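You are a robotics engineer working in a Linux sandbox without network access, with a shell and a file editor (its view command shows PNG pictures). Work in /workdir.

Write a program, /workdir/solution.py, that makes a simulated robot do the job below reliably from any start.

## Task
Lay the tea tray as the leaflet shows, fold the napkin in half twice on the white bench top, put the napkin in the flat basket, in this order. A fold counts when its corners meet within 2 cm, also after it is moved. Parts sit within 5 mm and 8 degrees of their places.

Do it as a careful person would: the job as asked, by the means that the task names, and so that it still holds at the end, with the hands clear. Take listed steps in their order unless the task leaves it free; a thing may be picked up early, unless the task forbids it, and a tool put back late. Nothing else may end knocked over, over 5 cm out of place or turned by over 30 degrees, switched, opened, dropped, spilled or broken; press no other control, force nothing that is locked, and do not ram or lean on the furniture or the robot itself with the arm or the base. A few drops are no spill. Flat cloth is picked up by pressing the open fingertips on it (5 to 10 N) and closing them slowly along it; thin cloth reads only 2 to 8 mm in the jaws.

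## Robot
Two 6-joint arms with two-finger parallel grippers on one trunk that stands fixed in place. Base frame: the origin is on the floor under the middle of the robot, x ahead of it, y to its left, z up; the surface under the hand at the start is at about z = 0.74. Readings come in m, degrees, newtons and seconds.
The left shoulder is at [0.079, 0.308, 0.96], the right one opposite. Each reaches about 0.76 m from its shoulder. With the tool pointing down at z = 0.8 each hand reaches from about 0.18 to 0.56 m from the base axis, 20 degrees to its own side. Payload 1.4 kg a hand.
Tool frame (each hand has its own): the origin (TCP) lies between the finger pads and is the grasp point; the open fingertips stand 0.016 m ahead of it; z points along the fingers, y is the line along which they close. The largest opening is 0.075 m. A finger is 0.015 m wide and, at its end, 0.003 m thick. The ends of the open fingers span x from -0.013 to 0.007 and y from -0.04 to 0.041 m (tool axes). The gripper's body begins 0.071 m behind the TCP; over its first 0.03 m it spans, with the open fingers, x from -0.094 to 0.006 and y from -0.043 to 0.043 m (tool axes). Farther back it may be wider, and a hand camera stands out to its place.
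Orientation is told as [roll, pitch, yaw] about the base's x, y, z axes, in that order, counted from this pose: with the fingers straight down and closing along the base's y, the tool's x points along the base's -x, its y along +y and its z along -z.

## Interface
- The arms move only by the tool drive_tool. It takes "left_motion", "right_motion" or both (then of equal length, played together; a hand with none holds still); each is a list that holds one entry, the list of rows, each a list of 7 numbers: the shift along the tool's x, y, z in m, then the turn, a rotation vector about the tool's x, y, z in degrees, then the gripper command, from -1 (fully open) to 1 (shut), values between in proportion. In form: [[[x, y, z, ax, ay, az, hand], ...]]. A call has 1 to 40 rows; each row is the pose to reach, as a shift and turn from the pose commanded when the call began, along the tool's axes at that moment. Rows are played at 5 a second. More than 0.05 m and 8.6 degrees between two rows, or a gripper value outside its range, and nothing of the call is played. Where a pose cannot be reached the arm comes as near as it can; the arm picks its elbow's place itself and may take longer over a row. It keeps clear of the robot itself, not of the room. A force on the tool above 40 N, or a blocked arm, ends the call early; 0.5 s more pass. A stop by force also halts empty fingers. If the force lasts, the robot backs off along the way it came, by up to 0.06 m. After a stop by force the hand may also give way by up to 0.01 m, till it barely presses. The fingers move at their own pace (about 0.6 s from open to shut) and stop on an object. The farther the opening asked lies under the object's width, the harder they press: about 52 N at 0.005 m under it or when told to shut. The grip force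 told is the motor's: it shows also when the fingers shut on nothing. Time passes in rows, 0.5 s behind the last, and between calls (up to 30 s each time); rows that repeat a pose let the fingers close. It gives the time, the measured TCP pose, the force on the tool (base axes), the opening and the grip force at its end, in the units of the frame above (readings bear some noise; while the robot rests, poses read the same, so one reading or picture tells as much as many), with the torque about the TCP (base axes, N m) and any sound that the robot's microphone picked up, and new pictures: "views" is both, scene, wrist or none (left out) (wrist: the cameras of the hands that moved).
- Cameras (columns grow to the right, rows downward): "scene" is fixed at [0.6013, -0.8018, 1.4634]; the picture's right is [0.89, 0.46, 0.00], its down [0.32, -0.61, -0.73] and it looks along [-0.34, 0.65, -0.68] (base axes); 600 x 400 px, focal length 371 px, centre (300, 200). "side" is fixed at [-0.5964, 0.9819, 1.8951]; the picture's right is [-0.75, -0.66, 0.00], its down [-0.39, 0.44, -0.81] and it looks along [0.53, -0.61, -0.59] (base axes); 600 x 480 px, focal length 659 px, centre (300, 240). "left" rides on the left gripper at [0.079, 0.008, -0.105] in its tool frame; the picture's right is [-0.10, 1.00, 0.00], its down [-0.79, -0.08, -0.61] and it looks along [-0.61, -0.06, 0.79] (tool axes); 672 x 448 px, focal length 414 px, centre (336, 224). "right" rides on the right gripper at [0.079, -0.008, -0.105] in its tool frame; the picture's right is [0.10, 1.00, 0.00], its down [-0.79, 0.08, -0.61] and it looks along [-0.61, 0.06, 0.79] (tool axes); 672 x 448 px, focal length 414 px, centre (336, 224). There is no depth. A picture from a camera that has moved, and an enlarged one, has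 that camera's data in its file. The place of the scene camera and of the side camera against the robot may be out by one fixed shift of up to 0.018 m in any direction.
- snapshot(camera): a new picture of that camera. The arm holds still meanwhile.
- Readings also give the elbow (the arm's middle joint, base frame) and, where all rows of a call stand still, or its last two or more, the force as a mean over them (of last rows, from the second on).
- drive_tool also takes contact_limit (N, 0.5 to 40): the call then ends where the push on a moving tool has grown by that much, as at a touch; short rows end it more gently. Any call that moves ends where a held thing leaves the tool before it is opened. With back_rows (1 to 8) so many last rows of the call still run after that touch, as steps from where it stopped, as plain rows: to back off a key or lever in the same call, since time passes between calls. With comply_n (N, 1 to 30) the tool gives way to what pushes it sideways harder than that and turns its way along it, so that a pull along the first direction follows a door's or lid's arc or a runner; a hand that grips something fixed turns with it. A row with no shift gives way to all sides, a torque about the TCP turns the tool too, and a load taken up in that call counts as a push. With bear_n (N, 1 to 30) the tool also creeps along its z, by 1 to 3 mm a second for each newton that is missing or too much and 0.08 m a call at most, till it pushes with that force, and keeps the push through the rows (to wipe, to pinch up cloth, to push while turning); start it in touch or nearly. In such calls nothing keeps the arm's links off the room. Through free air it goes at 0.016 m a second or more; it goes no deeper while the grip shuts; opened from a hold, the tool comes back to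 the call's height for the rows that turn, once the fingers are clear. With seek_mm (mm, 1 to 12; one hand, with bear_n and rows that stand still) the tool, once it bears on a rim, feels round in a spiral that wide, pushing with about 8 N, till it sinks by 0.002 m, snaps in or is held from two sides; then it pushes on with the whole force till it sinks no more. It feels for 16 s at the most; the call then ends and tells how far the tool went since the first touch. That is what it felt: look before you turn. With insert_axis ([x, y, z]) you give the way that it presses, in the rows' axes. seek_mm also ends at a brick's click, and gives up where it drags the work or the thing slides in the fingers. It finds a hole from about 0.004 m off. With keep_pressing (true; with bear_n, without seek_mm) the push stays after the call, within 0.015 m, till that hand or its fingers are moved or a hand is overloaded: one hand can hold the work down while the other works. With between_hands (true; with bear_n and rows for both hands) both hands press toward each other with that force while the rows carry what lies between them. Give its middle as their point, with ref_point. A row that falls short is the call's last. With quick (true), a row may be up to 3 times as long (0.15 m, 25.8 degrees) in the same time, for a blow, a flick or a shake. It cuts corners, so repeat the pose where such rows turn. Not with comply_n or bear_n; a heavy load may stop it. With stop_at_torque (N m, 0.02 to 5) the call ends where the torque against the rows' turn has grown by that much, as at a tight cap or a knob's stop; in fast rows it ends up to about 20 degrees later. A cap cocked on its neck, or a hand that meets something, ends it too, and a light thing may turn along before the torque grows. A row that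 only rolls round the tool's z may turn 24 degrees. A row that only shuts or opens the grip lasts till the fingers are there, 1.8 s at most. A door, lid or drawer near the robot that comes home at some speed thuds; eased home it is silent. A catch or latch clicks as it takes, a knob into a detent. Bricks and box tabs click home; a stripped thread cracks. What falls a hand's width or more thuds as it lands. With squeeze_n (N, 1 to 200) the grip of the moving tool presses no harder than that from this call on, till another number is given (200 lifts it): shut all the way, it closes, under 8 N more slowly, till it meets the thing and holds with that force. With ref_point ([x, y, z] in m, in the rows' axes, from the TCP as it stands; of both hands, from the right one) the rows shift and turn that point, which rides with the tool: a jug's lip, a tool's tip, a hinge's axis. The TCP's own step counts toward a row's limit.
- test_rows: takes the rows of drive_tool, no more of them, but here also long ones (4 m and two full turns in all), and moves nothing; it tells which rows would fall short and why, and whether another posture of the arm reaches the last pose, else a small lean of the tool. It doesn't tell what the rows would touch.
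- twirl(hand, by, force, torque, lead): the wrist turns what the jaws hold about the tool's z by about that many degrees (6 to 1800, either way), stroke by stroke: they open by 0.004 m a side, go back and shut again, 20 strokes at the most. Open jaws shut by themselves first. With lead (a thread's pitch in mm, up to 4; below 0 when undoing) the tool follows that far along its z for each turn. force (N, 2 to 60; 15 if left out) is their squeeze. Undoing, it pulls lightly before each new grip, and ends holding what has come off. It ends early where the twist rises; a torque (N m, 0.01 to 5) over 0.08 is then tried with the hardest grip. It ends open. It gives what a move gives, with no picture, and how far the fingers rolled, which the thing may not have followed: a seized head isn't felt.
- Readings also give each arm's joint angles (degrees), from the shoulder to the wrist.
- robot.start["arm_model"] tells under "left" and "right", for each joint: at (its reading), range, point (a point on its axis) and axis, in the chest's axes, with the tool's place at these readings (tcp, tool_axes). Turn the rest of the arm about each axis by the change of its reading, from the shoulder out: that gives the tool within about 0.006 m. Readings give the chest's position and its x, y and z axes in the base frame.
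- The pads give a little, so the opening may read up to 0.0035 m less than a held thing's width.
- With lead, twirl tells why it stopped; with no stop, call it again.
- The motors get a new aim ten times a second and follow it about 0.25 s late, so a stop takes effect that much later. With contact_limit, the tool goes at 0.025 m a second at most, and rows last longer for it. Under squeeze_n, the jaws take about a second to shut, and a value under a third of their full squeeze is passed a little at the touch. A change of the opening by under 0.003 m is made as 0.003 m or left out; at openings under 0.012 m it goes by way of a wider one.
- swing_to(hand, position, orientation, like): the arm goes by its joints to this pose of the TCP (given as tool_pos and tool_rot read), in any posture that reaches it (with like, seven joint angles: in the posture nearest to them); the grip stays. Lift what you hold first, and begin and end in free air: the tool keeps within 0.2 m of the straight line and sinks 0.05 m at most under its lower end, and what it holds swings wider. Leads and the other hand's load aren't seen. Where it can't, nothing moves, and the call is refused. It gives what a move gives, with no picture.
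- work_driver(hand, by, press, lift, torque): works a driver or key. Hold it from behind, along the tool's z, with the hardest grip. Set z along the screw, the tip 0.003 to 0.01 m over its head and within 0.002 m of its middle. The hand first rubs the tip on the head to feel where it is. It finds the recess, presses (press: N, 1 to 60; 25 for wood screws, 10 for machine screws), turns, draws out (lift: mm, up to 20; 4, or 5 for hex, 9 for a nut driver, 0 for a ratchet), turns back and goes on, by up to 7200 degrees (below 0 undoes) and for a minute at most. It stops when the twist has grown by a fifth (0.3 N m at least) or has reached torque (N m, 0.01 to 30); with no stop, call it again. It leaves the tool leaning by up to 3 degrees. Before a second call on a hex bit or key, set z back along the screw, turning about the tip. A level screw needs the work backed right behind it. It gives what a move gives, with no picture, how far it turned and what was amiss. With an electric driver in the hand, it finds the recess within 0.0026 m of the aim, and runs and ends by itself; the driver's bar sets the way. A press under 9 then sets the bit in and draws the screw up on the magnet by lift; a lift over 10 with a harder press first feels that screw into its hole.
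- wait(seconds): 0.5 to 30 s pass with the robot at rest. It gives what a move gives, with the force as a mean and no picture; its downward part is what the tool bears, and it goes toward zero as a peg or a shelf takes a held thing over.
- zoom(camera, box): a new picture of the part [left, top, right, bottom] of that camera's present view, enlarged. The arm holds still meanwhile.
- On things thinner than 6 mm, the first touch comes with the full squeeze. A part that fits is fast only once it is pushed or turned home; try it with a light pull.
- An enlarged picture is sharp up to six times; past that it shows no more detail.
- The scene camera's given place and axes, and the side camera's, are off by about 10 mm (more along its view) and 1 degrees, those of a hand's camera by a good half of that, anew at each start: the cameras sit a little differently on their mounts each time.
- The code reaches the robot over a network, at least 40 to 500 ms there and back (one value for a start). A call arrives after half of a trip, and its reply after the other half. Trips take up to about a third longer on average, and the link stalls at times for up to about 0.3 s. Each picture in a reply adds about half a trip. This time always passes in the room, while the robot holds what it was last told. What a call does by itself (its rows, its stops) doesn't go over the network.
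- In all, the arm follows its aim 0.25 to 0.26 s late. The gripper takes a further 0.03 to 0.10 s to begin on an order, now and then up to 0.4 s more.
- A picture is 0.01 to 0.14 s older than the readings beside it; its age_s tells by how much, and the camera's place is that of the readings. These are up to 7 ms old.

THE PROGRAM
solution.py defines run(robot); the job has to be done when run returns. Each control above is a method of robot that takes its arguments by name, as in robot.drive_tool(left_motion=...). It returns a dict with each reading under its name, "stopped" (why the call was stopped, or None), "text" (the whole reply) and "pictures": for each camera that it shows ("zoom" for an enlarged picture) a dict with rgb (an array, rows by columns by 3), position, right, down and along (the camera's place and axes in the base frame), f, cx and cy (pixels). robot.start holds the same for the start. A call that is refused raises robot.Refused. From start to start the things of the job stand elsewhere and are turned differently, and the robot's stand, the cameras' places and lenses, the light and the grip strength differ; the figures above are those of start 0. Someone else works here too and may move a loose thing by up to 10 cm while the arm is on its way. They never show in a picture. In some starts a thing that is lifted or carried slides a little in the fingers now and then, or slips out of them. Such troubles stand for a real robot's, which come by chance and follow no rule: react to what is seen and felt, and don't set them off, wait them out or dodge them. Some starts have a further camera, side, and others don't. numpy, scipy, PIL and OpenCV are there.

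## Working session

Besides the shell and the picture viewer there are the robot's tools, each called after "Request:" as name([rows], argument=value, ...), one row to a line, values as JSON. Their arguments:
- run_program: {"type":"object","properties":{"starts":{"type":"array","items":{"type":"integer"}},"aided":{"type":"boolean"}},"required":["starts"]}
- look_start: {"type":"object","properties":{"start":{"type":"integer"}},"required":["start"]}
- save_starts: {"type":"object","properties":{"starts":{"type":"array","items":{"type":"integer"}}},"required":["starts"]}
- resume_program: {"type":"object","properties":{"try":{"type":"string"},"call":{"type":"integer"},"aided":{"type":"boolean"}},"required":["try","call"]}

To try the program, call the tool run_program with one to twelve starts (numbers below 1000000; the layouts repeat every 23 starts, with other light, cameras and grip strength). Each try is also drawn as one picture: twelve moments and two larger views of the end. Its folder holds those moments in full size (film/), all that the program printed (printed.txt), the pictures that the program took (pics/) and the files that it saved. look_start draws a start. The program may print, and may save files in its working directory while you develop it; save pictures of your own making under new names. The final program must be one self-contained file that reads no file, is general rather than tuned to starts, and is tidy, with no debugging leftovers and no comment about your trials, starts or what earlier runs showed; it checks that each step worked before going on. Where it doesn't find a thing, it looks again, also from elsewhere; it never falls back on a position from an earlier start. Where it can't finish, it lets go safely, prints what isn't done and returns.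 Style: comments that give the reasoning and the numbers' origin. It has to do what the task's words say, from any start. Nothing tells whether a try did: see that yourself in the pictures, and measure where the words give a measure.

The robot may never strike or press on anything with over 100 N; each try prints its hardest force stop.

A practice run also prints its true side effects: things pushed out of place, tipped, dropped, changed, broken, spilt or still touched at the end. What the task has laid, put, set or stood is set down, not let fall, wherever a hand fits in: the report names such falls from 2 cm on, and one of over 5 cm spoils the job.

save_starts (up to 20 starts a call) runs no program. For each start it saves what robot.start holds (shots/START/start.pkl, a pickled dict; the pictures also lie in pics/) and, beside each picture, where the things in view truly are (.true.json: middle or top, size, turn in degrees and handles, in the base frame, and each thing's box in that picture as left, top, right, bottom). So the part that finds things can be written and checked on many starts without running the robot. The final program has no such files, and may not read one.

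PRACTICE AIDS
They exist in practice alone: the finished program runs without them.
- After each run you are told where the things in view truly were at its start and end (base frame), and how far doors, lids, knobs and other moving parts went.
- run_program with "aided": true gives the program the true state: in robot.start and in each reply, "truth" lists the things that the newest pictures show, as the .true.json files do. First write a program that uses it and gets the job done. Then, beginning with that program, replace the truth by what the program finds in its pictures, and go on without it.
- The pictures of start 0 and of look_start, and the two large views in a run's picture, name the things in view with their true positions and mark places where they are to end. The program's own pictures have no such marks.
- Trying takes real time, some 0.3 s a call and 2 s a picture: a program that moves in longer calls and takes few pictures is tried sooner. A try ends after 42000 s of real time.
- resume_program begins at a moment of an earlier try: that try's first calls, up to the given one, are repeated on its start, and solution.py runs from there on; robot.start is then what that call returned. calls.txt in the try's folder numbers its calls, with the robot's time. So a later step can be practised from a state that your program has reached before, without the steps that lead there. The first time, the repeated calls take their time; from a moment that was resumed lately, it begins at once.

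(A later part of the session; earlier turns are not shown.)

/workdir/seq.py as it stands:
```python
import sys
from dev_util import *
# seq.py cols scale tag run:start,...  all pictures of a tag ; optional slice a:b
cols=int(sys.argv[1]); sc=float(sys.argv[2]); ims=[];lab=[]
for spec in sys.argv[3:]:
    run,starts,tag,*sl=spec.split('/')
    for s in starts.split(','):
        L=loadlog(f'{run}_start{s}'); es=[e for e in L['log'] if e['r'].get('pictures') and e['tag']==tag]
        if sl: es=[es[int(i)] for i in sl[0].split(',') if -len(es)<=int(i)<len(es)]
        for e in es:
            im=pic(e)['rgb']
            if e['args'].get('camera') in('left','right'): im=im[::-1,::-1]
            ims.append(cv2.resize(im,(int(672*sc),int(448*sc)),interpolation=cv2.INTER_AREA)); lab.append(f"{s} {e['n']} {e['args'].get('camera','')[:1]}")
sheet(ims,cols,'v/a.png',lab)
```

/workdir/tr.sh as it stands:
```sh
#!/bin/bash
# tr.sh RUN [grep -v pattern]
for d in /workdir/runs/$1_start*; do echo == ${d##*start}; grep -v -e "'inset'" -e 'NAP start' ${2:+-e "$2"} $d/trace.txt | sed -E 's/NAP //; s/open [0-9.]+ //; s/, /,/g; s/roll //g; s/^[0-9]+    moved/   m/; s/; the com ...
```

Request:
run_program(starts=[100,101,102,103,104,108,11,111,19,20], aided=true)

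```text
start 100: the program ran to its end; ended at 104 s after 47 calls; force stops 0; side effects: none; picture: runs/034_start100/film.png
truly, at the start (base frame, m): tea tray middle [0.321, 0.421, 0.748], turned -77.0 degrees; clay teapot middle [0.54, 0.249, 0.773], turned 10.0 degrees; tea tin middle [0.62, 0.45, 0.774], turned -54.0 degrees; small cup middle [0.296, 0.226, 0.768], turned -7.0 degrees; small cup middle [0.508, -0.215, 0.768], turned -23.0 degrees; small cup middle [0.513, -0.429, 0.768], turned -31.0 degrees; tea strainer middle [0.602, -0.327, 0.758], turned 117.0 degrees; teapot lid middle [0.499, -0.301, 0.753], turned -85.0 degrees; napkin middle [0.384, -0.001, 0.74], its own corners [[0.229, 0.158, 0.742], [0.226, -0.145, 0.741], [0.53, -0.153, 0.741], [0.532, 0.149, 0.741]], 100% lying open; white bench top top [0.528, 0.0, 0.74], turned -90.0 degrees; napkin basket top [0.299, -0.322, 0.744], turned -93.0 degrees; flat basket middle [0.299, -0.322, 0.754], turned -93.0 degrees
truly, at the end (base frame, m): tea tray middle [0.321, 0.421, 0.748], turned -77.0 degrees; clay teapot middle [0.54, 0.249, 0.773], turned 10.0 degrees; tea tin middle [0.62, 0.45, 0.774], turned -54.0 degrees; small cup middle [0.296, 0.226, 0.768], turned -7.0 degrees; small cup middle [0.508, -0.215, 0.768], turned -23.0 degrees; small cup middle [0.513, -0.429, 0.768], turned -31.0 degrees; tea strainer middle [0.602, -0.327, 0.758], turned 117.0 degrees; teapot lid middle [0.499, -0.301, 0.753], turned -85.0 degrees; napkin middle [0.41, -0.004, 0.742], its own corners [[0.508, 0.137, 0.741], [0.453, -0.161, 0.741], [0.455, -0.164, 0.742], [0.505, 0.135, 0.742]], 53% lying open; white bench top top [0.528, 0.0, 0.74], turned -90.0 degrees; flat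 basket middle [0.299, -0.322, 0.754], turned -93.0 degrees; leaflet middle [0.759, 0.009, 0.873], turned -90.0 degrees

start 101: the program ran to its end; ended at 94 s after 51 calls; force stops 0; side effects: tea napkin is still touched; picture: runs/034_start101/film.png
truly, at the start (base frame, m): tea tray middle [0.347, 0.134, 0.748], turned -180.0 degrees; clay teapot middle [0.567, 0.177, 0.773], turned 82.0 degrees; tea tin middle [0.476, 0.33, 0.774], turned -168.0 degrees; small cup middle [0.585, 0.003, 0.768], turned -136.0 degrees; small cup middle [0.543, -0.553, 0.768], turned 179.0 degrees; small cup middle [0.573, -0.633, 0.768], turned -79.0 degrees; tea strainer middle [0.587, -0.145, 0.758], turned 49.0 degrees; teapot lid middle [0.605, -0.311, 0.753], turned -73.0 degrees; napkin middle [0.384, -0.151, 0.74], its own corners [[0.229, 0.008, 0.742], [0.226, -0.295, 0.741], [0.53, -0.303, 0.741], [0.532, -0.001, 0.741]], 100% lying open; white bench top top [0.528, -0.15, 0.74], turned -90.0 degrees; napkin basket top [0.306, -0.435, 0.744], turned -92.0 degrees; flat basket middle [0.306, -0.435, 0.754], turned -92.0 degrees
truly, at the end (base frame, m): tea tray middle [0.347, 0.134, 0.748], turned -180.0 degrees; clay teapot middle [0.567, 0.177, 0.773], turned 82.0 degrees; tea tin middle [0.476, 0.33, 0.774], turned -168.0 degrees; small cup middle [0.585, 0.003, 0.768], turned -136.0 degrees; small cup middle [0.543, -0.553, 0.768], turned 179.0 degrees; small cup middle [0.573, -0.633, 0.768], turned -79.0 degrees; tea strainer middle [0.587, -0.145, 0.759], turned 49.0 degrees; teapot lid middle [0.605, -0.311, 0.753], turned -73.0 degrees; napkin middle [0.381, -0.157, 0.78], its own corners [[0.461, -0.056, 0.741], [0.4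, -0.25, 0.769], [0.483, -0.188, 0.847], [0.461, -0.062, 0.741]], 31% lying open; white bench top top [0.528, -0.15, 0.74], turned -90.0 degrees; flat basket middle [0.306, -0.435, 0.754], turned -92.0 degrees; leaflet middle [0.77, -0.099, 0.873], turned -89.0 degrees

start 102: the program ran to its end; ended at 189 s after 81 calls; force stops 0; side effects: none; picture: runs/034_start102/film.png
truly, at the start (base frame, m): tea tray middle [0.298, 0.346, 0.748], turned -91.0 degrees; clay teapot middle [0.528, 0.232, 0.773], turned -14.0 degrees; tea tin middle [0.709, 0.344, 0.774], turned 104.0 degrees; small cup middle [0.481, 0.455, 0.768], turned 46.0 degrees; small cup middle [0.549, -0.198, 0.768], turned 107.0 degrees; small cup middle [0.663, -0.268, 0.768], turned 169.0 degrees; tea strainer middle [0.456, -0.194, 0.758], turned 5.0 degrees; teapot lid middle [0.569, -0.456, 0.753], turned -9.0 degrees; napkin middle [0.384, -0.001, 0.74], its own corners [[0.229, 0.158, 0.742], [0.226, -0.145, 0.741], [0.53, -0.153, 0.741], [0.532, 0.149, 0.741]], 100% lying open; white bench top top [0.528, 0.0, 0.74], turned -90.0 degrees; napkin basket top [0.29, -0.309, 0.744], turned -86.0 degrees; flat basket middle [0.29, -0.309, 0.754], turned -86.0 degrees
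truly, at the end (base frame, m): tea tray middle [0.298, 0.346, 0.748], turned -91.0 degrees; clay teapot middle [0.528, 0.232, 0.773], turned -14.0 degrees; tea tin middle [0.709, 0.344, 0.774], turned 104.0 degrees; small cup middle [0.481, 0.455, 0.768], turned 46.0 degrees; small cup middle [0.549, -0.198, 0.768], turned 107.0 degrees; small cup middle [0.663, -0.268, 0.768], turned 169.0 degrees; tea strainer middle [0.456, -0.194, 0.759], turned 5.0 degrees; teapot lid middle [0.569, -0.456, 0.753], turned -9.0 degrees; napkin middle [0.29, -0.306, 0.749], its own corners [[0.354, -0.233, 0.745], [0.356, -0.238, 0.751], [0.351, -0.216, 0.745], [0.365, -0.247, 0.745]], 28% lying open; white bench top top [0.528, 0.0, 0.74], turned -90.0 degrees; napkin basket top [0.29, -0.309, 0.744], turned -86.0 degrees; flat basket middle [0.29, -0.309, 0.754], turned -86.0 degrees

start 103: the program ran to its end; ended at 173 s after 85 calls; force stops 0; side effects: none; picture: runs/034_start103/film.png
truly, at the start (base frame, m): tea tray middle [0.373, 0.486, 0.748], turned 86.0 degrees; clay teapot middle [0.55, 0.246, 0.773], turned -9.0 degrees; tea tin middle [0.592, 0.383, 0.774], turned -148.0 degrees; small cup middle [0.625, 0.484, 0.768], turned -12.0 degrees; small cup middle [0.697, -0.273, 0.768], turned 96.0 degrees; small cup middle [0.554, -0.358, 0.768], turned 58.0 degrees; tea strainer middle [0.546, -0.449, 0.758], turned 82.0 degrees; teapot lid middle [0.456, -0.282, 0.753], turned -28.0 degrees; napkin middle [0.384, -0.001, 0.74], its own corners [[0.229, 0.158, 0.742], [0.226, -0.145, 0.741], [0.53, -0.153, 0.741], [0.532, 0.149, 0.741]], 100% lying open; white bench top top [0.528, 0.0, 0.74], turned -90.0 degrees; napkin basket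 top [0.283, -0.289, 0.744], turned -91.0 degrees; flat basket middle [0.283, -0.289, 0.754], turned -91.0 degrees
truly, at the end (base frame, m): tea tray middle [0.373, 0.486, 0.748], turned 86.0 degrees; clay teapot middle [0.55, 0.246, 0.773], turned -9.0 degrees; tea tin middle [0.592, 0.383, 0.774], turned -148.0 degrees; small cup middle [0.625, 0.484, 0.768], turned -12.0 degrees; small cup middle [0.697, -0.273, 0.768], turned 96.0 degrees; small cup middle [0.554, -0.358, 0.768], turned 58.0 degrees; tea strainer middle [0.546, -0.449, 0.758], turned 82.0 degrees; teapot lid middle [0.456, -0.282, 0.753], turned -28.0 degrees; napkin middle [0.279, -0.294, 0.749], its own corners [[0.324, -0.205, 0.745], [0.351, -0.236, 0.746], [0.339, -0.209, 0.745], [0.337, -0.208, 0.745]], 28% lying open; white bench top top [0.528, 0.0, 0.74], turned -90.0 degrees; napkin basket top [0.283, -0.289, 0.744], turned -91.0 degrees; flat basket middle [0.283, -0.289, 0.754], turned -91.0 degrees

start 104: the program ran to its end; ended at 168 s after 89 calls; force stops 0; side effects: none; picture: runs/034_start104/film.png
truly, at the start (base frame, m): tea tray middle [0.365, 0.238, 0.748], turned -81.0 degrees; clay teapot middle [0.57, 0.172, 0.773], turned 180.0 degrees; tea tin middle [0.597, 0.432, 0.774], turned -125.0 degrees; small cup middle [0.55, 0.331, 0.768], turned -114.0 degrees; small cup middle [0.576, -0.349, 0.768], turned -113.0 degrees; small cup middle [0.656, -0.444, 0.768], turned 93.0 degrees; tea strainer middle [0.517, -0.475, 0.758], turned -150.0 degrees; teapot lid middle [0.565, -0.259, 0.753], turned 2.0 degrees; napkin middle [0.369, -0.112, 0.74], its own corners [[0.206, 0.038, 0.742], [0.219, -0.264, 0.741], [0.523, -0.256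, 0.741], [0.509, 0.046, 0.741]], 100% lying open; white bench top top [0.528, -0.1, 0.74], turned -90.0 degrees; napkin basket top [0.294, -0.393, 0.744], turned -85.0 degrees; flat basket middle [0.294, -0.393, 0.754], turned -85.0 degrees
truly, at the end (base frame, m): tea tray middle [0.365, 0.238, 0.748], turned -81.0 degrees; clay teapot middle [0.57, 0.172, 0.773], turned 180.0 degrees; tea tin middle [0.597, 0.432, 0.774], turned -125.0 degrees; small cup middle [0.55, 0.331, 0.768], turned -114.0 degrees; small cup middle [0.576, -0.349, 0.768], turned -113.0 degrees; small cup middle [0.656, -0.444, 0.768], turned 93.0 degrees; tea strainer middle [0.517, -0.475, 0.758], turned -150.0 degrees; teapot lid middle [0.565, -0.259, 0.753], turned 2.0 degrees; napkin middle [0.302, -0.396, 0.75], its own corners [[0.355, -0.304, 0.745], [0.366, -0.331, 0.748], [0.351, -0.311, 0.747], [0.353, -0.307, 0.746]], 26% lying open; white bench top top [0.528, -0.1, 0.74], turned -90.0 degrees; napkin basket top [0.294, -0.393, 0.744], turned -85.0 degrees; flat basket middle [0.294, -0.393, 0.754], turned -85.0 degrees

start 108: the program ran to its end; ended at 172 s after 87 calls; force stops 0; side effects: none; picture: runs/034_start108/film.png
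truly, at the start (base frame, m): tea tray middle [0.301, 0.243, 0.748], turned -93.0 degrees; clay teapot middle [0.504, 0.232, 0.773], turned -14.0 degrees; tea tin middle [0.486, 0.484, 0.774], turned 78.0 degrees; small cup middle [0.471, 0.403, 0.768], turned 0.0 degrees; small cup middle [0.513, -0.262, 0.768], turned -95.0 degrees; small cup middle [0.579, -0.177, 0.768], turned 157.0 degrees; tea strainer middle [0.474, -0.385, 0.758], turned -111.0 degrees; teapot lid middle [0.582, -0.354, 0.753], turned 156.0 degrees; napkin middle [0.384, -0.051, 0.74], its own corners [[0.229, 0.108, 0.742], [0.226, -0.195, 0.741], [0.53, -0.203, 0.741], [0.532, 0.099, 0.741]], 100% lying open; white bench top top [0.528, -0.05, 0.74], turned -90.0 degrees; napkin basket top [0.287, -0.361, 0.744], turned -91.0 degrees; flat basket middle [0.287, -0.361, 0.754], turned -91.0 degrees
truly, at the end (base frame, m): tea tray middle [0.301, 0.243, 0.748], turned -93.0 degrees; clay teapot middle [0.504, 0.232, 0.773], turned -14.0 degrees; tea tin middle [0.486, 0.484, 0.774], turned 78.0 degrees; small cup middle [0.471, 0.403, 0.768], turned 0.0 degrees; small cup middle [0.522, -0.257, 0.768], turned -98.0 degrees; small cup middle [0.579, -0.177, 0.768], turned 157.0 degrees; tea strainer middle [0.474, -0.385, 0.758], turned -111.0 degrees; teapot lid middle [0.582, -0.354, 0.753], turned 156.0 degrees; napkin middle [0.283, -0.358, 0.748], its own corners [[0.364, -0.313, 0.745], [0.348, -0.282, 0.755], [0.355, -0.273, 0.745], [0.356, -0.312, 0.746]], 30% lying open; white bench top top [0.528, -0.05, 0.74], turned -90.0 degrees; napkin basket top [0.287, -0.361, 0.744], turned -91.0 degrees; flat basket middle [0.287, -0.361, 0.754], turned -91.0 degrees

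start 11: the program ran to its end; ended at 174 s after 87 calls; force stops 0; side effects: none; picture: runs/034_start11/film.png
truly, at the start (base frame, m): tea tray middle [0.373, 0.486, 0.748], turned 86.0 degrees; clay teapot middle [0.55, 0.246, 0.773], turned -9.0 degrees; tea tin middle [0.592, 0.383, 0.774], turned -148.0 degrees; small cup middle [0.625, 0.484, 0.768], turned -12.0 degrees; small cup middle [0.697, -0.273, 0.768], turned 96.0 degrees; small cup middle [0.554, -0.358, 0.768], turned 58.0 degrees; tea strainer middle [0.546, -0.449, 0.758], turned 82.0 degrees; teapot lid middle [0.456, -0.282, 0.753], turned -28.0 degrees; napkin middle [0.384, -0.001, 0.74], its own corners [[0.229, 0.158, 0.742], [0.226, -0.145, 0.741], [0.53, -0.153, 0.741], [0.532, 0.149, 0.741]], 100% lying open; white bench top top [0.528, 0.0, 0.74], turned -90.0 degrees; napkin basket top [0.283, -0.289, 0.744], turned -91.0 degrees; flat basket middle [0.283, -0.289, 0.754], turned -91.0 degrees
truly, at the end (base frame, m): tea tray middle [0.373, 0.486, 0.748], turned 86.0 degrees; clay teapot middle [0.55, 0.246, 0.773], turned -9.0 degrees; tea tin middle [0.592, 0.383, 0.774], turned -148.0 degrees; small cup middle [0.625, 0.484, 0.768], turned -12.0 degrees; small cup middle [0.697, -0.273, 0.768], turned 96.0 degrees; small cup middle [0.554, -0.358, 0.768], turned 58.0 degrees; tea strainer middle [0.546, -0.449, 0.758], turned 82.0 degrees; teapot lid middle [0.456, -0.282, 0.753], turned -28.0 degrees; napkin middle [0.285, -0.282, 0.749], its own corners [[0.35, -0.219, 0.745], [0.37, -0.232, 0.749], [0.369, -0.205, 0.745], [0.355, -0.226, 0.745]], 29% lying open; white bench top top [0.528, 0.0, 0.74], turned -90.0 degrees; napkin basket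 top [0.283, -0.289, 0.744], turned -91.0 degrees; flat basket middle [0.283, -0.289, 0.754], turned -91.0 degrees

start 111: the program ran to its end; ended at 2 s after 2 calls; force stops 0; side effects: none; picture: runs/034_start111/film.png
truly, at the start (base frame, m): tea tray middle [0.363, 0.283, 0.748], turned -90.0 degrees; clay teapot middle [0.565, 0.188, 0.773], turned 3.0 degrees; tea tin middle [0.764, 0.268, 0.774], turned -118.0 degrees; small cup middle [0.487, 0.484, 0.768], turned 100.0 degrees; small cup middle [0.535, -0.304, 0.768], turned -117.0 degrees; small cup middle [0.53, -0.396, 0.768], turned -152.0 degrees; tea strainer middle [0.714, -0.318, 0.758], turned -98.0 degrees; teapot lid middle [0.741, -0.41, 0.753], turned -84.0 degrees; napkin middle [0.45, -0.064, 0.74], its own corners [[0.304, 0.103, 0.742], [0.284, -0.198, 0.741], [0.587, -0.225, 0.741], [0.607, 0.077, 0.741]], 100% lying open; white bench top top [0.578, -0.05, 0.74], turned -90.0 degrees; napkin basket top [0.342, -0.336, 0.744], turned -84.0 degrees; flat basket middle [0.342, -0.336, 0.754], turned -84.0 degrees
truly, at the end (base frame, m): tea tray middle [0.363, 0.283, 0.748], turned -90.0 degrees; clay teapot middle [0.565, 0.188, 0.773], turned 3.0 degrees; tea tin middle [0.764, 0.268, 0.774], turned -118.0 degrees; small cup middle [0.487, 0.484, 0.768], turned 100.0 degrees; small cup middle [0.535, -0.304, 0.768], turned -117.0 degrees; small cup middle [0.53, -0.396, 0.768], turned -152.0 degrees; tea strainer middle [0.714, -0.318, 0.758], turned -98.0 degrees; teapot lid middle [0.741, -0.41, 0.753], turned -84.0 degrees; napkin middle [0.45, -0.064, 0.74], its own corners [[0.304, 0.103, 0.742], [0.284, -0.198, 0.741], [0.587, -0.225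, 0.741], [0.607, 0.077, 0.741]], 100% lying open; white bench top top [0.578, -0.05, 0.74], turned -90.0 degrees; napkin basket top [0.342, -0.336, 0.744], turned -84.0 degrees; flat basket middle [0.342, -0.336, 0.754], turned -84.0 degrees

start 19: the program ran to its end; ended at 106 s after 57 calls; force stops 0; side effects: tea napkin is still touched; picture: runs/034_start19/film.png
truly, at the start (base frame, m): tea tray middle [0.363, 0.283, 0.748], turned -90.0 degrees; clay teapot middle [0.565, 0.188, 0.773], turned 3.0 degrees; tea tin middle [0.764, 0.268, 0.774], turned -118.0 degrees; small cup middle [0.487, 0.484, 0.768], turned 100.0 degrees; small cup middle [0.535, -0.304, 0.768], turned -117.0 degrees; small cup middle [0.53, -0.396, 0.768], turned -152.0 degrees; tea strainer middle [0.714, -0.318, 0.758], turned -98.0 degrees; teapot lid middle [0.741, -0.41, 0.753], turned -84.0 degrees; napkin middle [0.45, -0.064, 0.74], its own corners [[0.304, 0.103, 0.742], [0.284, -0.198, 0.741], [0.587, -0.225, 0.741], [0.607, 0.077, 0.741]], 100% lying open; white bench top top [0.578, -0.05, 0.74], turned -90.0 degrees; napkin basket top [0.342, -0.336, 0.744], turned -84.0 degrees; flat basket middle [0.342, -0.336, 0.754], turned -84.0 degrees
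truly, at the end (base frame, m): tea tray middle [0.363, 0.283, 0.748], turned -90.0 degrees; clay teapot middle [0.565, 0.188, 0.773], turned 3.0 degrees; tea tin middle [0.764, 0.268, 0.774], turned -118.0 degrees; small cup middle [0.487, 0.484, 0.768], turned 100.0 degrees; small cup middle [0.535, -0.304, 0.768], turned -117.0 degrees; small cup middle [0.53, -0.396, 0.768], turned -152.0 degrees; tea strainer middle [0.714, -0.318, 0.758], turned -98.0 degrees; teapot lid middle [0.741, -0.41, 0.753], turned -84.0 degrees; napkin middle [0.392, -0.059, 0.75], its own corners [[0.471, -0.011, 0.74], [0.472, -0.008, 0.77], [0.473, -0.006, 0.77], [0.466, -0.018, 0.741]], 23% lying open; white bench top top [0.578, -0.05, 0.74], turned -90.0 degrees; napkin basket top [0.342, -0.336, 0.744], turned -84.0 degrees; leaflet middle [0.762, -0.048, 0.873], turned -92.0 degrees; flat basket middle [0.342, -0.336, 0.754], turned -84.0 degrees

start 20: the program ran to its end; ended at 164 s after 83 calls; force stops 0; side effects: none; picture: runs/034_start20/film.png
truly, at the start (base frame, m): tea tray middle [0.319, 0.146, 0.748], turned -95.0 degrees; clay teapot middle [0.534, 0.163, 0.773], turned 176.0 degrees; tea tin middle [0.436, 0.324, 0.774], turned -13.0 degrees; small cup middle [0.615, 0.332, 0.768], turned -129.0 degrees; small cup middle [0.578, -0.316, 0.768], turned 22.0 degrees; small cup middle [0.478, -0.533, 0.768], turned 161.0 degrees; tea strainer middle [0.479, -0.415, 0.758], turned -75.0 degrees; teapot lid middle [0.579, -0.586, 0.753], turned -72.0 degrees; napkin middle [0.457, -0.143, 0.74], its own corners [[0.295, 0.008, 0.742], [0.306, -0.293, 0.741], [0.608, -0.289, 0.741], [0.599, 0.012, 0.741]], 100% lying open; white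 bench top top [0.528, -0.15, 0.74], turned -90.0 degrees; napkin basket top [0.32, -0.442, 0.744], turned -91.0 degrees; flat basket middle [0.32, -0.442, 0.754], turned -91.0 degrees
truly, at the end (base frame, m): tea tray middle [0.317, 0.147, 0.748], turned -95.0 degrees; clay teapot middle [0.534, 0.163, 0.773], turned 176.0 degrees; tea tin middle [0.436, 0.324, 0.774], turned -13.0 degrees; small cup middle [0.615, 0.332, 0.768], turned -129.0 degrees; small cup middle [0.58, -0.316, 0.768], turned 22.0 degrees; small cup middle [0.478, -0.533, 0.768], turned 161.0 degrees; tea strainer middle [0.479, -0.415, 0.758], turned -75.0 degrees; teapot lid middle [0.579, -0.586, 0.753], turned -72.0 degrees; napkin middle [0.328, -0.445, 0.748], its own corners [[0.4, -0.379, 0.745], [0.412, -0.397, 0.752], [0.413, -0.383, 0.755], [0.397, -0.386, 0.746]], 28% lying open; white bench top top [0.528, -0.15, 0.74], turned -90.0 degrees; napkin basket top [0.32, -0.442, 0.744], turned -91.0 degrees; flat basket middle [0.32, -0.442, 0.754], turned -91.0 degrees
```

```bash
cd /workdir; ./tr.sh 034 'press\|shut l\| up \|touch\|FIRST\| mid\| pull\| laid\| rim\| grip\|LIFT' | cut -c1-110
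```

```text
== 100
14 draw [27,23,16,27]
20 F1 bR[2,146,1] tR[-1,150,2] bL[304,149,1] tL[302,147,2] 40.3 39.6
20 SECOND 0 194 [0.413,0.005,0.74] A [20,-35,90] [45,-12,-85] B [35,0,130] [-8,-22,50] sp 24
30 empty
45 empty
47 GAVE UP empty ['run2222','run2317','fold22290']
== 101
14 draw [27,23,18,26]
20 F1 bR[3,145,1] tR[0,151,2] bL[305,148,1] tL[300,148,1] 40.3 40.0
20 SECOND 1 254 [0.424,-0.134,0.74] A [20,-35,90] [45,0,-70] B [55,0,105] [-8,-10,75] sp 9
36 fin bR[3,106,1] tR[0,110,3] bL[302,150,1] tL[297,151,1] 1.8 75.0
48 apex bR[37,59,27] tR[104,137,107] bL[233,102,1] tL[228,103,1] 1.6 1.6
51 rel [35.,-101.,64.] [-19.,2.,5.]
== 102
15 draw [28,23,24,21]
21 F1 bR[4,142,1] tR[-2,154,1] bL[306,143,1] tL[300,153,1] 40.5 40.2
21 SECOND 0 194 [0.414,0.039,0.74] A [20,-25,90] [45,0,-85] B [35,0,130] [2,-22,50] sp 31
32 fin bR[3,118,4] tR[-1,124,4] bL[305,144,1] tL[298,153,1] 1.8 75.0
45 apex bR[32,142,142] tR[27,148,145] bL[194,102,1] tL[187,113,1] 1.8 2.1
48 rel [-21.,4.,-11.] [-27.,5.,-15.]
48 aim [-4.,-40.] [-2.,-29.]
52 down bR[176,115,35] tR[179,117,39] bL[195,110,1] tL[187,120,1] 1.8 2.1
52 miss l [-2.9,1.3,-2.5] 3.0 0.0018 r [2.5,0.5,6.7] 2.0 0.0021
56 A off bR[176,115,35] tR[179,116,39] bL[195,110,1] tL[187,120,1] 20.4 2.1
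57 B open bR[173,121,29] tR[173,119,31] bL[195,110,1] tL[187,120,1] 20.4 15.9
60 PACKET bR[181,123,22] tR[188,124,20] bL[195,110,1] tL[188,120,1] 74.7 75.0
60 max 28
80 BASKET [10,-15,0] [-2,17,0] [2,-5,6] max 34 [74.,67.,5.]
== 103
15 draw [28,23,20,26]
21 F1 bR[3,137,1] tR[-1,159,1] bL[306,141,1] tL[300,155,1] 39.8 39.8
21 SECOND 1 224 [0.414,-0.009,0.74] A [20,-12,90] [45,-12,-85] B [55,0,105] [-8,-22,75] sp 17
37 fin bR[3,126,5] tR[-2,145,17] bL[304,142,1] tL[296,158,1] 2.0 74.9
50 apex bR[59,140,151] tR[55,151,157] bL[212,125,1] tL[204,141,1] 2.0 2.0
53 rel [-27.,-0.,-33.] [-38.,0.,-41.]
53 aim [-16.,-15.] [-24.,-4.]
57 down bR[175,122,52] tR[180,130,60] bL[222,123,1] tL[214,139,1] 2.0 2.0
57 miss l [4.9,-0.8,3.2] 2.6 0.002 r [1.5,6.9,3.3] 0.9 0.002
61 A off bR[174,125,53] tR[179,131,61] bL[222,123,1] tL[214,139,1] 19.5 2.0
62 B open bR[173,137,40] tR[183,132,58] bL[222,123,1] tL[214,139,1] 19.5 16.4
65 PACKET bR[202,144,2] tR[226,140,1] bL[222,123,1] tL[214,139,1] 74.9 74.9
65 max 28
84 BASKET [13,-3,0] [15,-4,0] [27,-31,1] max 41 [40.,85.,5.]
== 104
15 draw [25,25,19,26]
21 F1 bR[3,146,1] tR[-1,150,2] bL[305,149,1] tL[301,147,2] 40.1 40.3
21 SECOND 0 224 [0.431,-0.055,0.74] A [20,-12,90] [45,-12,-85] B [45,0,130] [-8,-22,50] sp 19
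36 fin bR[2,135,12] tR[3,146,19] bL[304,149,1] tL[299,147,2] 1.8 75.1
50 apex bR[51,145,120] tR[50,146,125] bL[236,124,1] tL[232,123,2] 2.0 2.2
53 rel [-36.,-2.,-19.] [-36.,-2.,-24.]
53 aim [10.,-24.] [-3.,-16.]
57 down bR[222,119,34] tR[222,116,37] bL[250,115,1] tL[246,114,2] 1.8 2.2
57 miss l [5.7,-0.1,5.8] 0.5 0.0018 r [5.5,12.8,3.9] 4.8 0.0022
61 A off bR[223,123,34] tR[222,120,37] bL[250,118,1] tL[246,118,2] 20.3 2.2
62 B open bR[216,129,33] tR[223,123,34] bL[249,120,1] tL[245,119,2] 20.3 16.0
65 PACKET bR[219,123,22] tR[230,106,28] bL[243,116,1] tL[240,115,2] 74.9 74.9
65 max 32
88 BASKET [-2,-3,1] [-5,-7,2] [8,-28,3] max 29 [70.,82.,5.]
== 108
16 draw [25,24,25,20]
22 F1 bR[2,145,1] tR[-1,151,2] bL[305,150,1] tL[302,146,2] 40.0 40.3
22 moved plan
22 SECOND 1 224 [0.446,-0.053,0.74] A [20,-25,90] [45,0,-85] B [55,0,105] [-8,-22,75] sp 16
36 fin bR[2,126,6] tR[0,131,6] bL[304,150,1] tL[301,147,2] 1.9 75.0
50 apex bR[73,125,108] tR[62,151,124] bL[230,117,1] tL[225,113,2] 1.9 2.3
53 rel [-10.,-1.,-2.] [-37.,-0.,-21.]
53 aim [3.,-33.] [23.,-22.]
57 down bR[206,98,18] tR[218,115,41] bL[225,119,1] tL[220,113,2] 1.9 2.3
57 miss l [0.8,2.4,3.4] 0.9 0.0019 r [1.,5.8,5.] 2.2 0.0023
61 A off bR[206,98,18] tR[218,115,41] bL[225,119,1] tL[220,114,2] 19.9 2.3
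62 B open bR[202,105,22] tR[223,117,35] bL[225,119,1] tL[220,114,2] 19.9 16.3
65 PACKET bR[253,107,11] tR[266,110,1] bL[226,119,1] tL[222,113,2] 75.0 74.6
65 max 44
86 BASKET [-8,1,1] [-10,40,0] [-16,31,10] max 40 [84.,44.,5.]
== 11
15 draw [26,25,25,20]
21 F1 bR[3,142,1] tR[-1,154,1] bL[305,144,1] tL[301,152,1] 40.3 40.3
21 SECOND 0 194 [0.428,-0.007,0.74] A [20,-25,90] [45,0,-70] B [35,0,130] [-8,-22,50] sp 19
37 fin bR[3,121,6] tR[-1,130,14] bL[304,144,1] tL[298,153,1] 1.8 74.9
52 apex bR[32,135,135] tR[27,141,141] bL[203,105,1] tL[197,115,1] 1.8 2.1
55 rel [-16.,0.,-12.] [-23.,1.,-19.]
55 aim [6.,-38.] [9.,-22.]
59 down bR[183,119,34] tR[187,119,41] bL[200,102,1] tL[194,111,1] 1.8 2.1
59 miss l [1.6,0.4,2.9] 1.1 0.0018 r [1.1,3.3,6.6] 1.8 0.0021
63 A off bR[183,120,34] tR[187,120,41] bL[201,103,1] tL[194,112,1] 20.3 2.1
64 B open bR[179,136,26] tR[192,126,33] bL[201,104,1] tL[194,113,1] 20.3 15.4
67 PACKET bR[186,138,1] tR[209,122,1] bL[201,104,1] tL[194,114,1] 74.5 74.9
67 max 36
86 BASKET [5,-7,0] [19,14,0] [20,-13,4] max 27 [65.,72.,5.]
== 111
2 GAVE UP no plan ['run2222','run2312']
== 19
15 draw [28,23,19,26]
21 F1 bR[2,146,1] tR[-1,150,2] bL[305,149,1] tL[302,147,2] 40.0 39.8
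21 SECOND 0 194 [0.444,-0.039,0.74] A [20,-35,90] [45,-12,-85] B [35,0,130] [-8,-22,50] sp 21
34 fin bR[3,113,4] tR[2,120,5] bL[304,150,1] tL[301,148,2] 1.8 74.8
47 apex bR[30,140,133] tR[28,144,133] bL[195,92,1] tL[191,91,2] 1.8 2.0
50 rel [-22.,-1.,-10.] [-26.,0.,-11.]
50 aim [-1.,-56.] [3.,-47.]
54 down bR[187,95,29] tR[189,96,29] bL[183,94,0] tL[176,90,1] 1.8 2.0
54 miss l [2.9,0.3,2.5] 2.0 0.0018 r [1.8,3.3,2.9] 2.0 0.002
57 GAVE UP the left arm does not reach that far ['run2222','run2317','fold22303','move1961','move_pinches2108'
== 20
14 draw [30,20,18,24]
20 F1 bR[3,145,1] tR[-1,151,2] bL[304,147,1] tL[302,149,1] 40.3 40.0
20 SECOND 1 224 [0.489,-0.053,0.74] A [20,-25,90] [45,-12,-85] B [45,0,105] [-8,-34,75] sp 9
32 fin bR[2,123,7] tR[-1,129,9] bL[302,148,1] tL[299,151,1] 1.8 75.0
45 apex bR[60,147,144] tR[61,149,148] bL[207,118,1] tL[202,118,1] 1.8 2.1
48 rel [-34.,-1.,-28.] [-35.,1.,-32.]
48 aim [-20.,-30.] [-23.,-20.]
52 down bR[180,109,58] tR[183,111,58] bL[208,120,1] tL[202,119,2] 1.8 2.1
52 miss l [5.3,2.8,6.8] 3.3 0.0018 r [3.7,4.1,5.5] 4.1 0.0021
56 A off bR[182,111,59] tR[184,112,60] bL[211,120,1] tL[205,121,2] 20.2 2.1
57 B open bR[178,121,45] tR[188,116,54] bL[212,122,1] tL[206,122,2] 20.2 16.1
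60 PACKET bR[209,129,4] tR[223,127,1] bL[212,122,1] tL[206,122,1] 75.0 75.0
60 max 17
82 BASKET [-3,-7,1] [13,-4,10] [12,-18,7] max 22 [84.,67.,5.]
```

```bash
cd /workdir && python3 seq.py 4 0.55 034/102,103,104,108,11,20/down/0 034/102,103,104,108,11,20/packet
```

```text
(no output)
```

View /workdir/v/a.png

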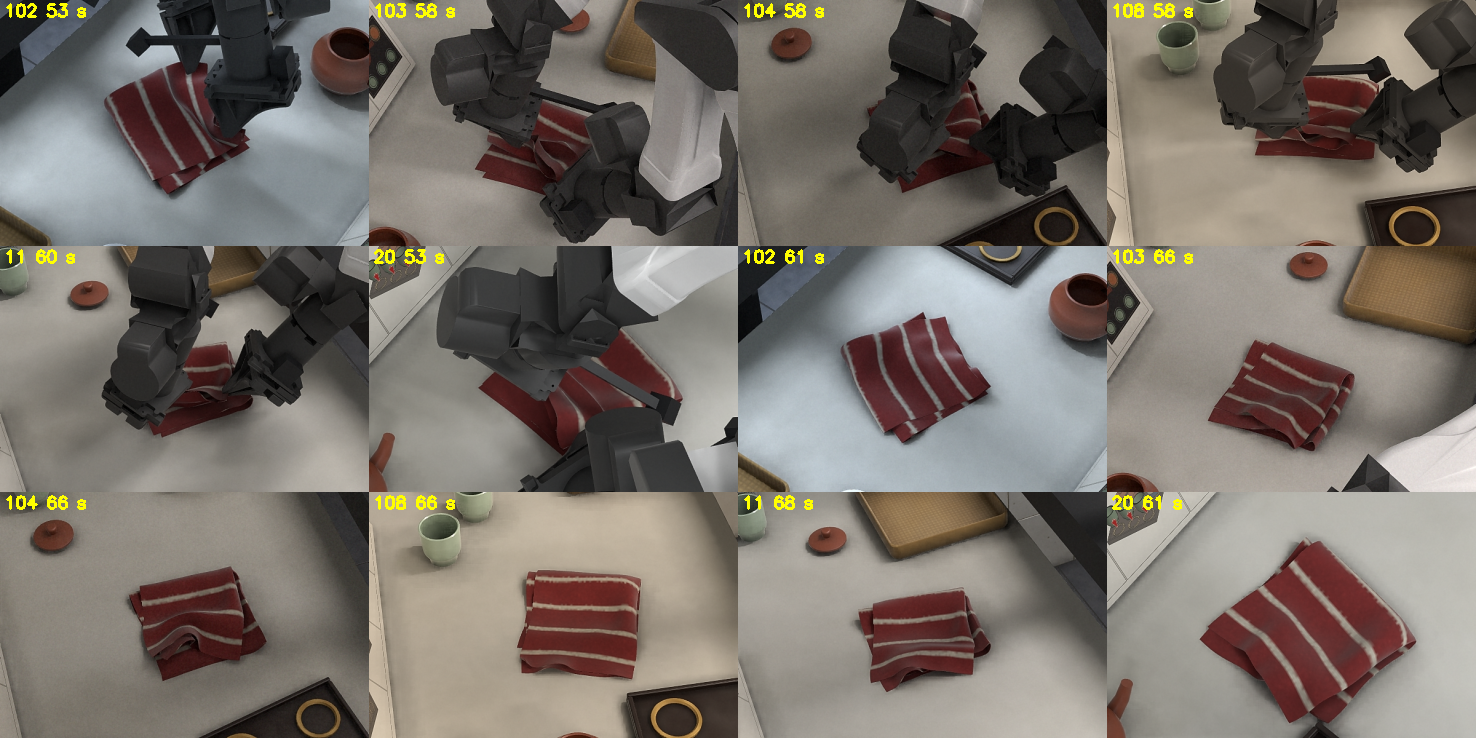

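```bash
cd /workdir
cat exp/r.py | head -60; ./tr.sh 028 'press\|FIRST' | cut -c1-150 | head -120
```

```text
def looks(room):
    for a in room.body.arms: room.body.look(a)
def layers(robot,label,order,u):
    """corners from the top layer down: how far each is toward the hand / to the left of the top one"""
    C=nap(robot); d=(C[order]-C[order[0]])*1e3
    trace(label,'u',(d[1:]@u).round().astype(int),'v',(d[1:]@np.cross(UP,u)).round().astype(int),*(['z',(d[1:,2]).round().astype(int)] if label.startswith('hang') else []),'max %d'%(cdist(C,C).max()*1e3)); return C
def path(kind,r,L=.133):
    t=rad(r); H=L+.014-.03*np.sin(t)**2; back=.03*np.sin(t)
    if kind=='base': w=[(L+.034-back,H),(L+.019-back,H-.01),(L-.006-back,H-.02),(L-.041-back,H-.048),(.025,.042),(.01,.02),(0,.012)]
    if kind=='long': w=[(.225,H),(.21,H-.012),(.18,H-.027),(.125,H-.055),(.06,.04),(.02,.02),(0,.012)]
    return w
def run(robot):
    robot,room,n=setup(robot); B=room.body; X,Y=flat(0),flat(np.pi/2)
    V=dict(lift=None,gap=64,force=10,squeeze=30,ih=24,ic=15)
    V.update({'100':{},'102':dict(force=5),'103':dict(gap=70),'104':dict(gap=70,force=5),'106':dict(squeeze=7),'108':dict(gap=60,ih=15,force=8),'111':dict(lift=25,force=8),'112':dict(lift=25,gap=55,force=8),
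              '21':dict(lift=45,force=8),'19':dict(lift=0,force=8),'11':dict(force=16),'8':dict(ih=34)}.get(n,{})); trace(V)
    nap.ang=0.
    try:
        robot.tag='f1'; C=nap(robot,'start'); c=C.mean(0)
        st,mid,al,d=plan_first(room,c,heading((C[[3,2]]-C[[0,1]]).mean(0)),.152-.03,(-1,)); u=d*flat(al)
        ps=pinch_up(room,st[0],.055); st=floored(room,st); move(room,[ps]+st[1:5],.014); nap.ang=al; move(room,st[4:],.012)
        ps=let_go(room,st[-1],u,.007); C=nap(robot,'FOLD1')
        robot.tag='f2'; gap,ih,ic=V['gap']/1e3,V['ih']/1e3,V['ic']/1e3
        v=unit(at_height((C[[0,3]]-C[[1,2]]).mean(0),0)); u=d*np.cross(v,UP); c=C[[3,2]].mean(0)+(ih+.148-ic)/2*u; half=(.148-ic-ih)/2
        a2=heading(v)-np.pi/2-np.sign(al)*np.pi/2; crease=int(u@flat(a2+np.pi/2)<0); order=[1,2,3,0] if al<0 else [0,3,2,1]; order=order[::-1]
        lays=[('base',20,.012),('base',40,.012),('base',40,.04),('long',40,.012),('base',48,.012)]; st=None
        for drop,E in product(range(3),sorted((np.array([x,y,BENCH]) for x in(.345,.36,.375) for y in np.arange(-.12,.1,.02)),key=lambda E:abs(E[1]+.02)+abs(E[0]-.33))):
            use=[l for l in lays if not(drop>0 and l[0]=='long') and not(drop>1 and l[1]==20)]
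            if free_room(room,E+(.12 if drop==0 else .085)*X,0,np.array([.14 if drop==0 else .1,.08]),.22)<.01 or any(apart(p.place,E+.15*X)<.1 for p in room.parts): continue
            marks=[(at_height(c,BENCH+.001),a2,(0,)),(at_height(c,BENCH+.07),a2,FREE),(at_height(c,BENCH+.147),a2,FREE),(at_height((c+E+.15*X)/2,BENCH+.147),a2/2,(20,0,34))]
            for kind,r,_ in use: marks+=[(E+a*X+z*UP,0.,(r,)) for a,z in path(kind,r)]
            if not plan(room,[marks[0],marks[4],marks[-1]],half,gap): continue
            st=plan(room,marks,half,gap)
            if st: break
        else: raise Trouble('no plan 2')
        trace('SECOND',E,[round(np.degrees(p.tilt)) for p in st[0]],'hem hand',['right','left'][crease],'drop',drop); nap.ang=a2
        if V['lift'] is None: ps=pinch_up(room,st[0],gap,V['force'],V['squeeze'])
        else:
            approach(room,st[0],gap,False); one,two=[st[0][crease]],[st[0][1-crease]]
            descend(room,one); one=nip(room,one,V['force']); high=move(room,[one,raised(one,V['lift']/1e3-.011)],.006); nap(robot,'tent'); B.look(two[0].arm)
            descend(room,two); two=nip(room,two,V['force']); one=move(room,[high,one],.006); ps=(one+two)[::1-2*crease]
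        nap(robot,'pinched'); looks(room); st=floored(room,st); u=-X
        ps=move(room,[ps]+st[1:4],.014); nap.ang=0.
        for k,(kind,r,step) in enumerate(use):
            way=st[4+7*k:11+7*k]
            if k: ps=move(room,[ps,[p._replace(tips=(p.tips+q.tips)/2+.03*UP,roll=q.roll) for p,q in zip(ps,way[0])]],.02)
            move(room,[ps,way[0],way[0]],.02); robot.last=B.take(robot.wait(seconds=.6)); C=layers(robot,'hang%d'%r,order,u)
            if k==0 and cdist(C,C).max()>.07: looks(room); raise Trouble('bad hang')
            if k==len(use)-1: looks(room)
            ps=move(room,way,step); layers(robot,'  laid %s %d %d'%(kind,r,step*1e3),order,u)
        def release(ps,u,gap=.03):
            wide=[p.shifted(gap/2*(abs(np.sin(p.roll))*UP-np.cos(p.roll)*u)) for p in ps]
            move(room,[ps,wide],count=4,gaps={p.arm:np.linspace(.012,gap,4) for p in ps})
            off=[p.shifted(.032*(abs(np.sin(p.roll))*u+np.cos(p.roll)*UP)) for p in wide]; return move(room,[wide,off,raised(off,.03)],.008)
        release(ps,u); C=layers(robot,'FOLD2',order,u); looks(room)
        room.park(B.left); room.peer(B.right,E+.06*X,40,0,.28)
        robot.tag='b'; gap=.065; hem=C.mean(0)-.148*X+(2*crease-1)*-.075*Y; trace('hem',(hem-E)*1e3)
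        ps=leaned(room,[pinch_at(B.right,at_height(hem+X*(gap/2-.008),BENCH+.001),X,rad(2))],gap=gap); ps=pinch_up(room,ps,gap); layers(robot,'pinched',order,u); B.look(B.right)
        b=room.basket; L=.13; p=ps[0]; u=min((s*b.axes[:,i] for s in(1,-1) for i in(0,1)),key=lambda v:v[1]); order=order[::-1]
        q=p._replace(yaw=p.yaw+wrapped(heading(u)-heading(p.inward)),tilt=0.); end=at_height(b.place,room.floor[q.arm])+(L-.074)*u; G=room.gauge(B.right)
== 100
2 {'lift': None,'gap': 64,'force': 10,'squeeze': 30,'ih': 24,'ic': 15}
12 shut l 0 [-0.4,-1.9,0.9] -0.2 9.1 0.002 r 8 [0.2,-1.6,1.] -0.1 9.1 0.002
14 up [0.002,0.0018]
18 stopped None
18 GAVE UP stopped
== 102
2 {'lift': None,'gap': 64,'force': 5,'squeeze': 30,'ih': 24,'ic': 15}
13 shut l 0 [0.4,-2.8,0.8] -0.3 9.6 0.0018 r 8 [-0.1,-1.8,0.7] -0.6 11.4 0.0018
15 up [0.0018,0.0018]
20 FOLD1 top 18 x [-1,-4] [7,-4] y [-2,303] [-10,302] max 306
20 SECOND [0.345,-0.02,0.74] [24,32] hem hand right drop 0
30 shut l 24 [4.,1.9,1.5] 0.5 0.0 0.0018 r 32 [-1.7,-1.2,1.2] -0.2 3.1 0.0033
32 up [0.0018,0.0033]
32 pinched top 42 x [-3,12] [1,-6] y [259,3] [255,22] max 259
37 hang20 u [-17,8,3] v [-8,-15,15] z [7,2,2] max 30
38   laid base 20 12 u [3,19,5] v [-8,-16,-3] max 24
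41 hang40 u [-2,19,13] v [-7,-5,21] z [9,-2,2] max 32
42   laid base 40 12 u [5,16,10] v [-6,-13,15] max 28
45 hang40 u [-1,24,15] v [-6,-2,25] z [10,-2,3] max 35
46   laid base 40 40 u [5,17,7] v [-6,-10,15] max 26
49 hang40 u [1,17,12] v [-7,-4,26] z [9,-2,2] max 35
50   laid long 40 12 u [5,18,8] v [-6,-10,15] max 26
53 hang48 u [0,20,15] v [-6,1,28] z [10,-3,3] max 37
56   laid base 48 12 u [6,16,7] v [-4,-8,18] max 27
58 FOLD2 u [5,16,7] v [-3,-8,18] max 27
63 hem [-13.,17.25,1.5]
71 shut r 0 [-1.5,4.,1.] 3.3 8.3 0.0048
73 up [0.0042]
73 pinched u [15,7,-4] v [-4,-8,17] max 29
75 THIRD [0.066,-0.998,-0.]
77 hang0 u [0,23,16] v [15,15,15] z [-7,34,17] max 47
80   laid rim 0 u [-3,101,23] v [22,19,20] max 104
82 hang45 u [-1,36,-2] v [-24,9,5] z [-14,48,13] max 78
84   laid direct 45 u [-51,60,-10] v [-33,9,-3] max 118
86 hang45 u [-13,20,-3] v [-49,-3,-7] z [-10,33,1] max 71
89   laid rim 45 u [-20,91,19] v [-21,24,9] max 120
91 BASKET u [-16,92,20] v [-24,24,9] max 117
91 at [-44.,-30.]
== 103
2 {'lift': None,'gap': 70,'force': 10,'squeeze': 30,'ih': 24,'ic': 15}
13 shut l 8 [-0.7,-3.1,0.6] -0.8 10.9 0.002 r 0 [0.9,-0.9,0.9] -0.2 11.3 0.002
15 up [0.002,0.002]
20 FOLD1 top 20 x [-1,-5] [2,-4] y [4,303] [2,302] max 306
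20 SECOND [0.345,-0.02,0.74] [24,32] hem hand left drop 0
32 shut l 24 [0.2,0.6,0.9] 0.6 11.3 0.0051 r 32 [0.5,-3.,0.5] -0.7 12.3 0.0035
34 up [0.0039,0.002]
34 pinched top 41 x [15,-3] [-6,18] y [-259,-1] [-238,-22] max 258
39 hang20 u [10,27,73] v [-83,-71,-11] z [38,22,0] max 102
41 GAVE UP bad hang
== 104
2 {'lift': None,'gap': 70,'force': 5,'squeeze': 30,'ih': 24,'ic': 15}
13 shut l 0 [1.1,-1.1,0.8] -0.4 10.6 0.002 r 0 [0.6,-1.2,0.7] -0.1 10.6 0.0018
15 up [0.002,0.0018]
20 FOLD1 top 19 x [2,-7] [2,-5] y [-3,303] [-3,301] max 307
20 SECOND [0.345,-0.02,0.74] [24,32] hem hand left drop 0
33 shut l 24 [-1.2,0.7,1.1] 0.0 4.9 0.002 r 32 [-0.3,-3.2,0.2] -0.8 4.4 0.0
35 up [0.002,0.0]
35 pinched top 34 x [16,4] [-4,8] y [-239,-19] [-218,-23] max 239
40 hang20 u [42,6,166] v [-84,-21,-60] z [72,25,0] max 176
42 GAVE UP bad hang
== 106
2 {'lift': None,'gap': 64,'force': 10,'squeeze': 7,'ih': 24,'ic': 15}
13 shut l 8 [0.3,-0.5,1.5] -0.0 9.8 0.0023 r 0 [-2.6,-0.7,0.8] -0.0 11.8 0.0017
15 up [0.0023,0.0017]
20 FOLD1 top 19 x [1,-2] [6,-2] y [7,302] [2,302] max 304
20 SECOND [0.345,0.,0.74] [24,32] hem hand left drop 0
32 shut l 24 [0.8,0.4,1.4] 0.1 10.9 0.0043 r 32 [-0.6,-3.8,1.5] -0.7 6.9 0.0026
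34 up [0.002,0.0026]
34 pinched top 41 x [17,-4] [-6,10] y [-267,-1] [-244,-14] max 266
36 GAVE UP the left arm does not reach that far
== 108
2 {'lift': None,'gap': 60,'force': 8,'squeeze': 30,'ih': 15,'ic': 15}
13 shut l 0 [2.3,-2.7,0.7] -0.5 8.5 0.0019 r 0 [1.8,-2.9,0.9] -0.4 11.2 0.002
15 up [0.0019,0.002]
20 FOLD1 top 19 x [25,-7] [4,-9] y [-33,298] [-11,300] max 308
20 SECOND [0.345,-0.02,0.74] [24,24] hem hand left drop 0
31 shut l 24 [0.9,0.3,0.6] 0.2 7.9 0.0019 r 24 [-1.7,3.5,1.2] 1.3 7.8 0.002
33 up [0.0019,0.0019]
33 pinched top 33 x [13,29] [5,11] y [-265,-5] [-257,12] max 270
38 hang20 u [-12,-10,51] v [-53,-71,13] z [22,16,0] max 105
40 GAVE UP bad hang
== 11
2 {'lift': None,'gap': 64,'force': 16,'squeeze': 30,'ih': 24,'ic': 15}
13 shut l 0 [-1.3,-2.5,0.5] -0.5 10.4 0.0018 r 8 [1.2,-3.3,0.9] -0.5 10.5 0.0018
15 up [0.0018,0.0018]
20 FOLD1 top 19 x [-9,-3] [6,-1] y [-11,303] [-26,301] max 304
20 SECOND [0.345,-0.02,0.74] [24,32] hem hand right drop 0
31 shut l 24 [-0.9,-3.5,0.8] -0.7 18.8 0.0018 r 32 [-0.9,-1.2,0.7] -0.7 18.7 0.0066
33 up [0.0018,0.0018]
33 pinched top 36 x [-23,1] [9,-12] y [260,30] [228,44] max 261
38 hang20 u [34,46,129] v [75,84,-26] z [22,9,0] max 140
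40 GAVE UP bad hang
== 111
2 {'lift': 25,'gap': 64,'force': 8,'squeeze': 30,'ih': 24,'ic': 15}
14 shut l 8 [0.8,-1.2,0.7] -0.5 11.0 0.0024 r 0 [0.9,-3.5,1.1] -0.1 8.5 0.0019
16 up [0.0024,0.0019]
21 FOLD1 top 19 x [-1,-8] [0,-7] y [2,303] [0,302] max 309
21 SECOND [0.345,-0.02,0.74] [24,32] hem hand left drop 0
30 halt r 32 [-0.6,1.2,2.3] -0.4 2.4 0.0053
36 shut r 32 [4.9,-1.4,0.4] -0.3 15.2 0.0
38 up [0.0]
39 tent top 19 x [9,-1] [7,2] y [-303,5] [-302,3] max 310
47 shut l 24 [-0.3,2.4,1.3] 0.5 6.1 0.0026
49 up [0.0026]
50 pinched top 35 x [15,1] [9,5] y [-237,6] [-230,2] max 245
55 hang20 u [11,24,-2] v [-29,5,-20] z [13,-21,-39] max 54
56   laid base 20 12 u [16,-6,-39] v [-28,17,-13] max 57
59 hang40 u [11,21,17] v [-15,16,-22] z [7,-32,-40] max 50
60   laid base 40 12 u [7,-4,-35] v [-23,14,-22] max 47
63 hang40 u [13,30,30] v [-12,18,-18] z [7,-34,-43] max 55
64   laid base 40 40 u [6,-2,-33] v [-19,2,-20] max 39
67 hang40 u [13,4,-15] v [-12,14,-20] z [5,-31,-39] max 52
68   laid long 40 12 u [5,-6,-40] v [-19,5,-16] max 45
71 hang48 u [11,8,-17] v [-9,20,-17] z [4,-37,-40] max 52
74   laid base 48 12 u [3,2,-43] v [-17,5,-13] max 48
76 FOLD2 u [1,3,-43] v [-18,6,-11] max 49
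81 hem [-34.25,35.75,1.25]
90 shut r 0 [-1.5,4.5,1.2] 3.7 10.4 0.006
92 up [0.0026]
```

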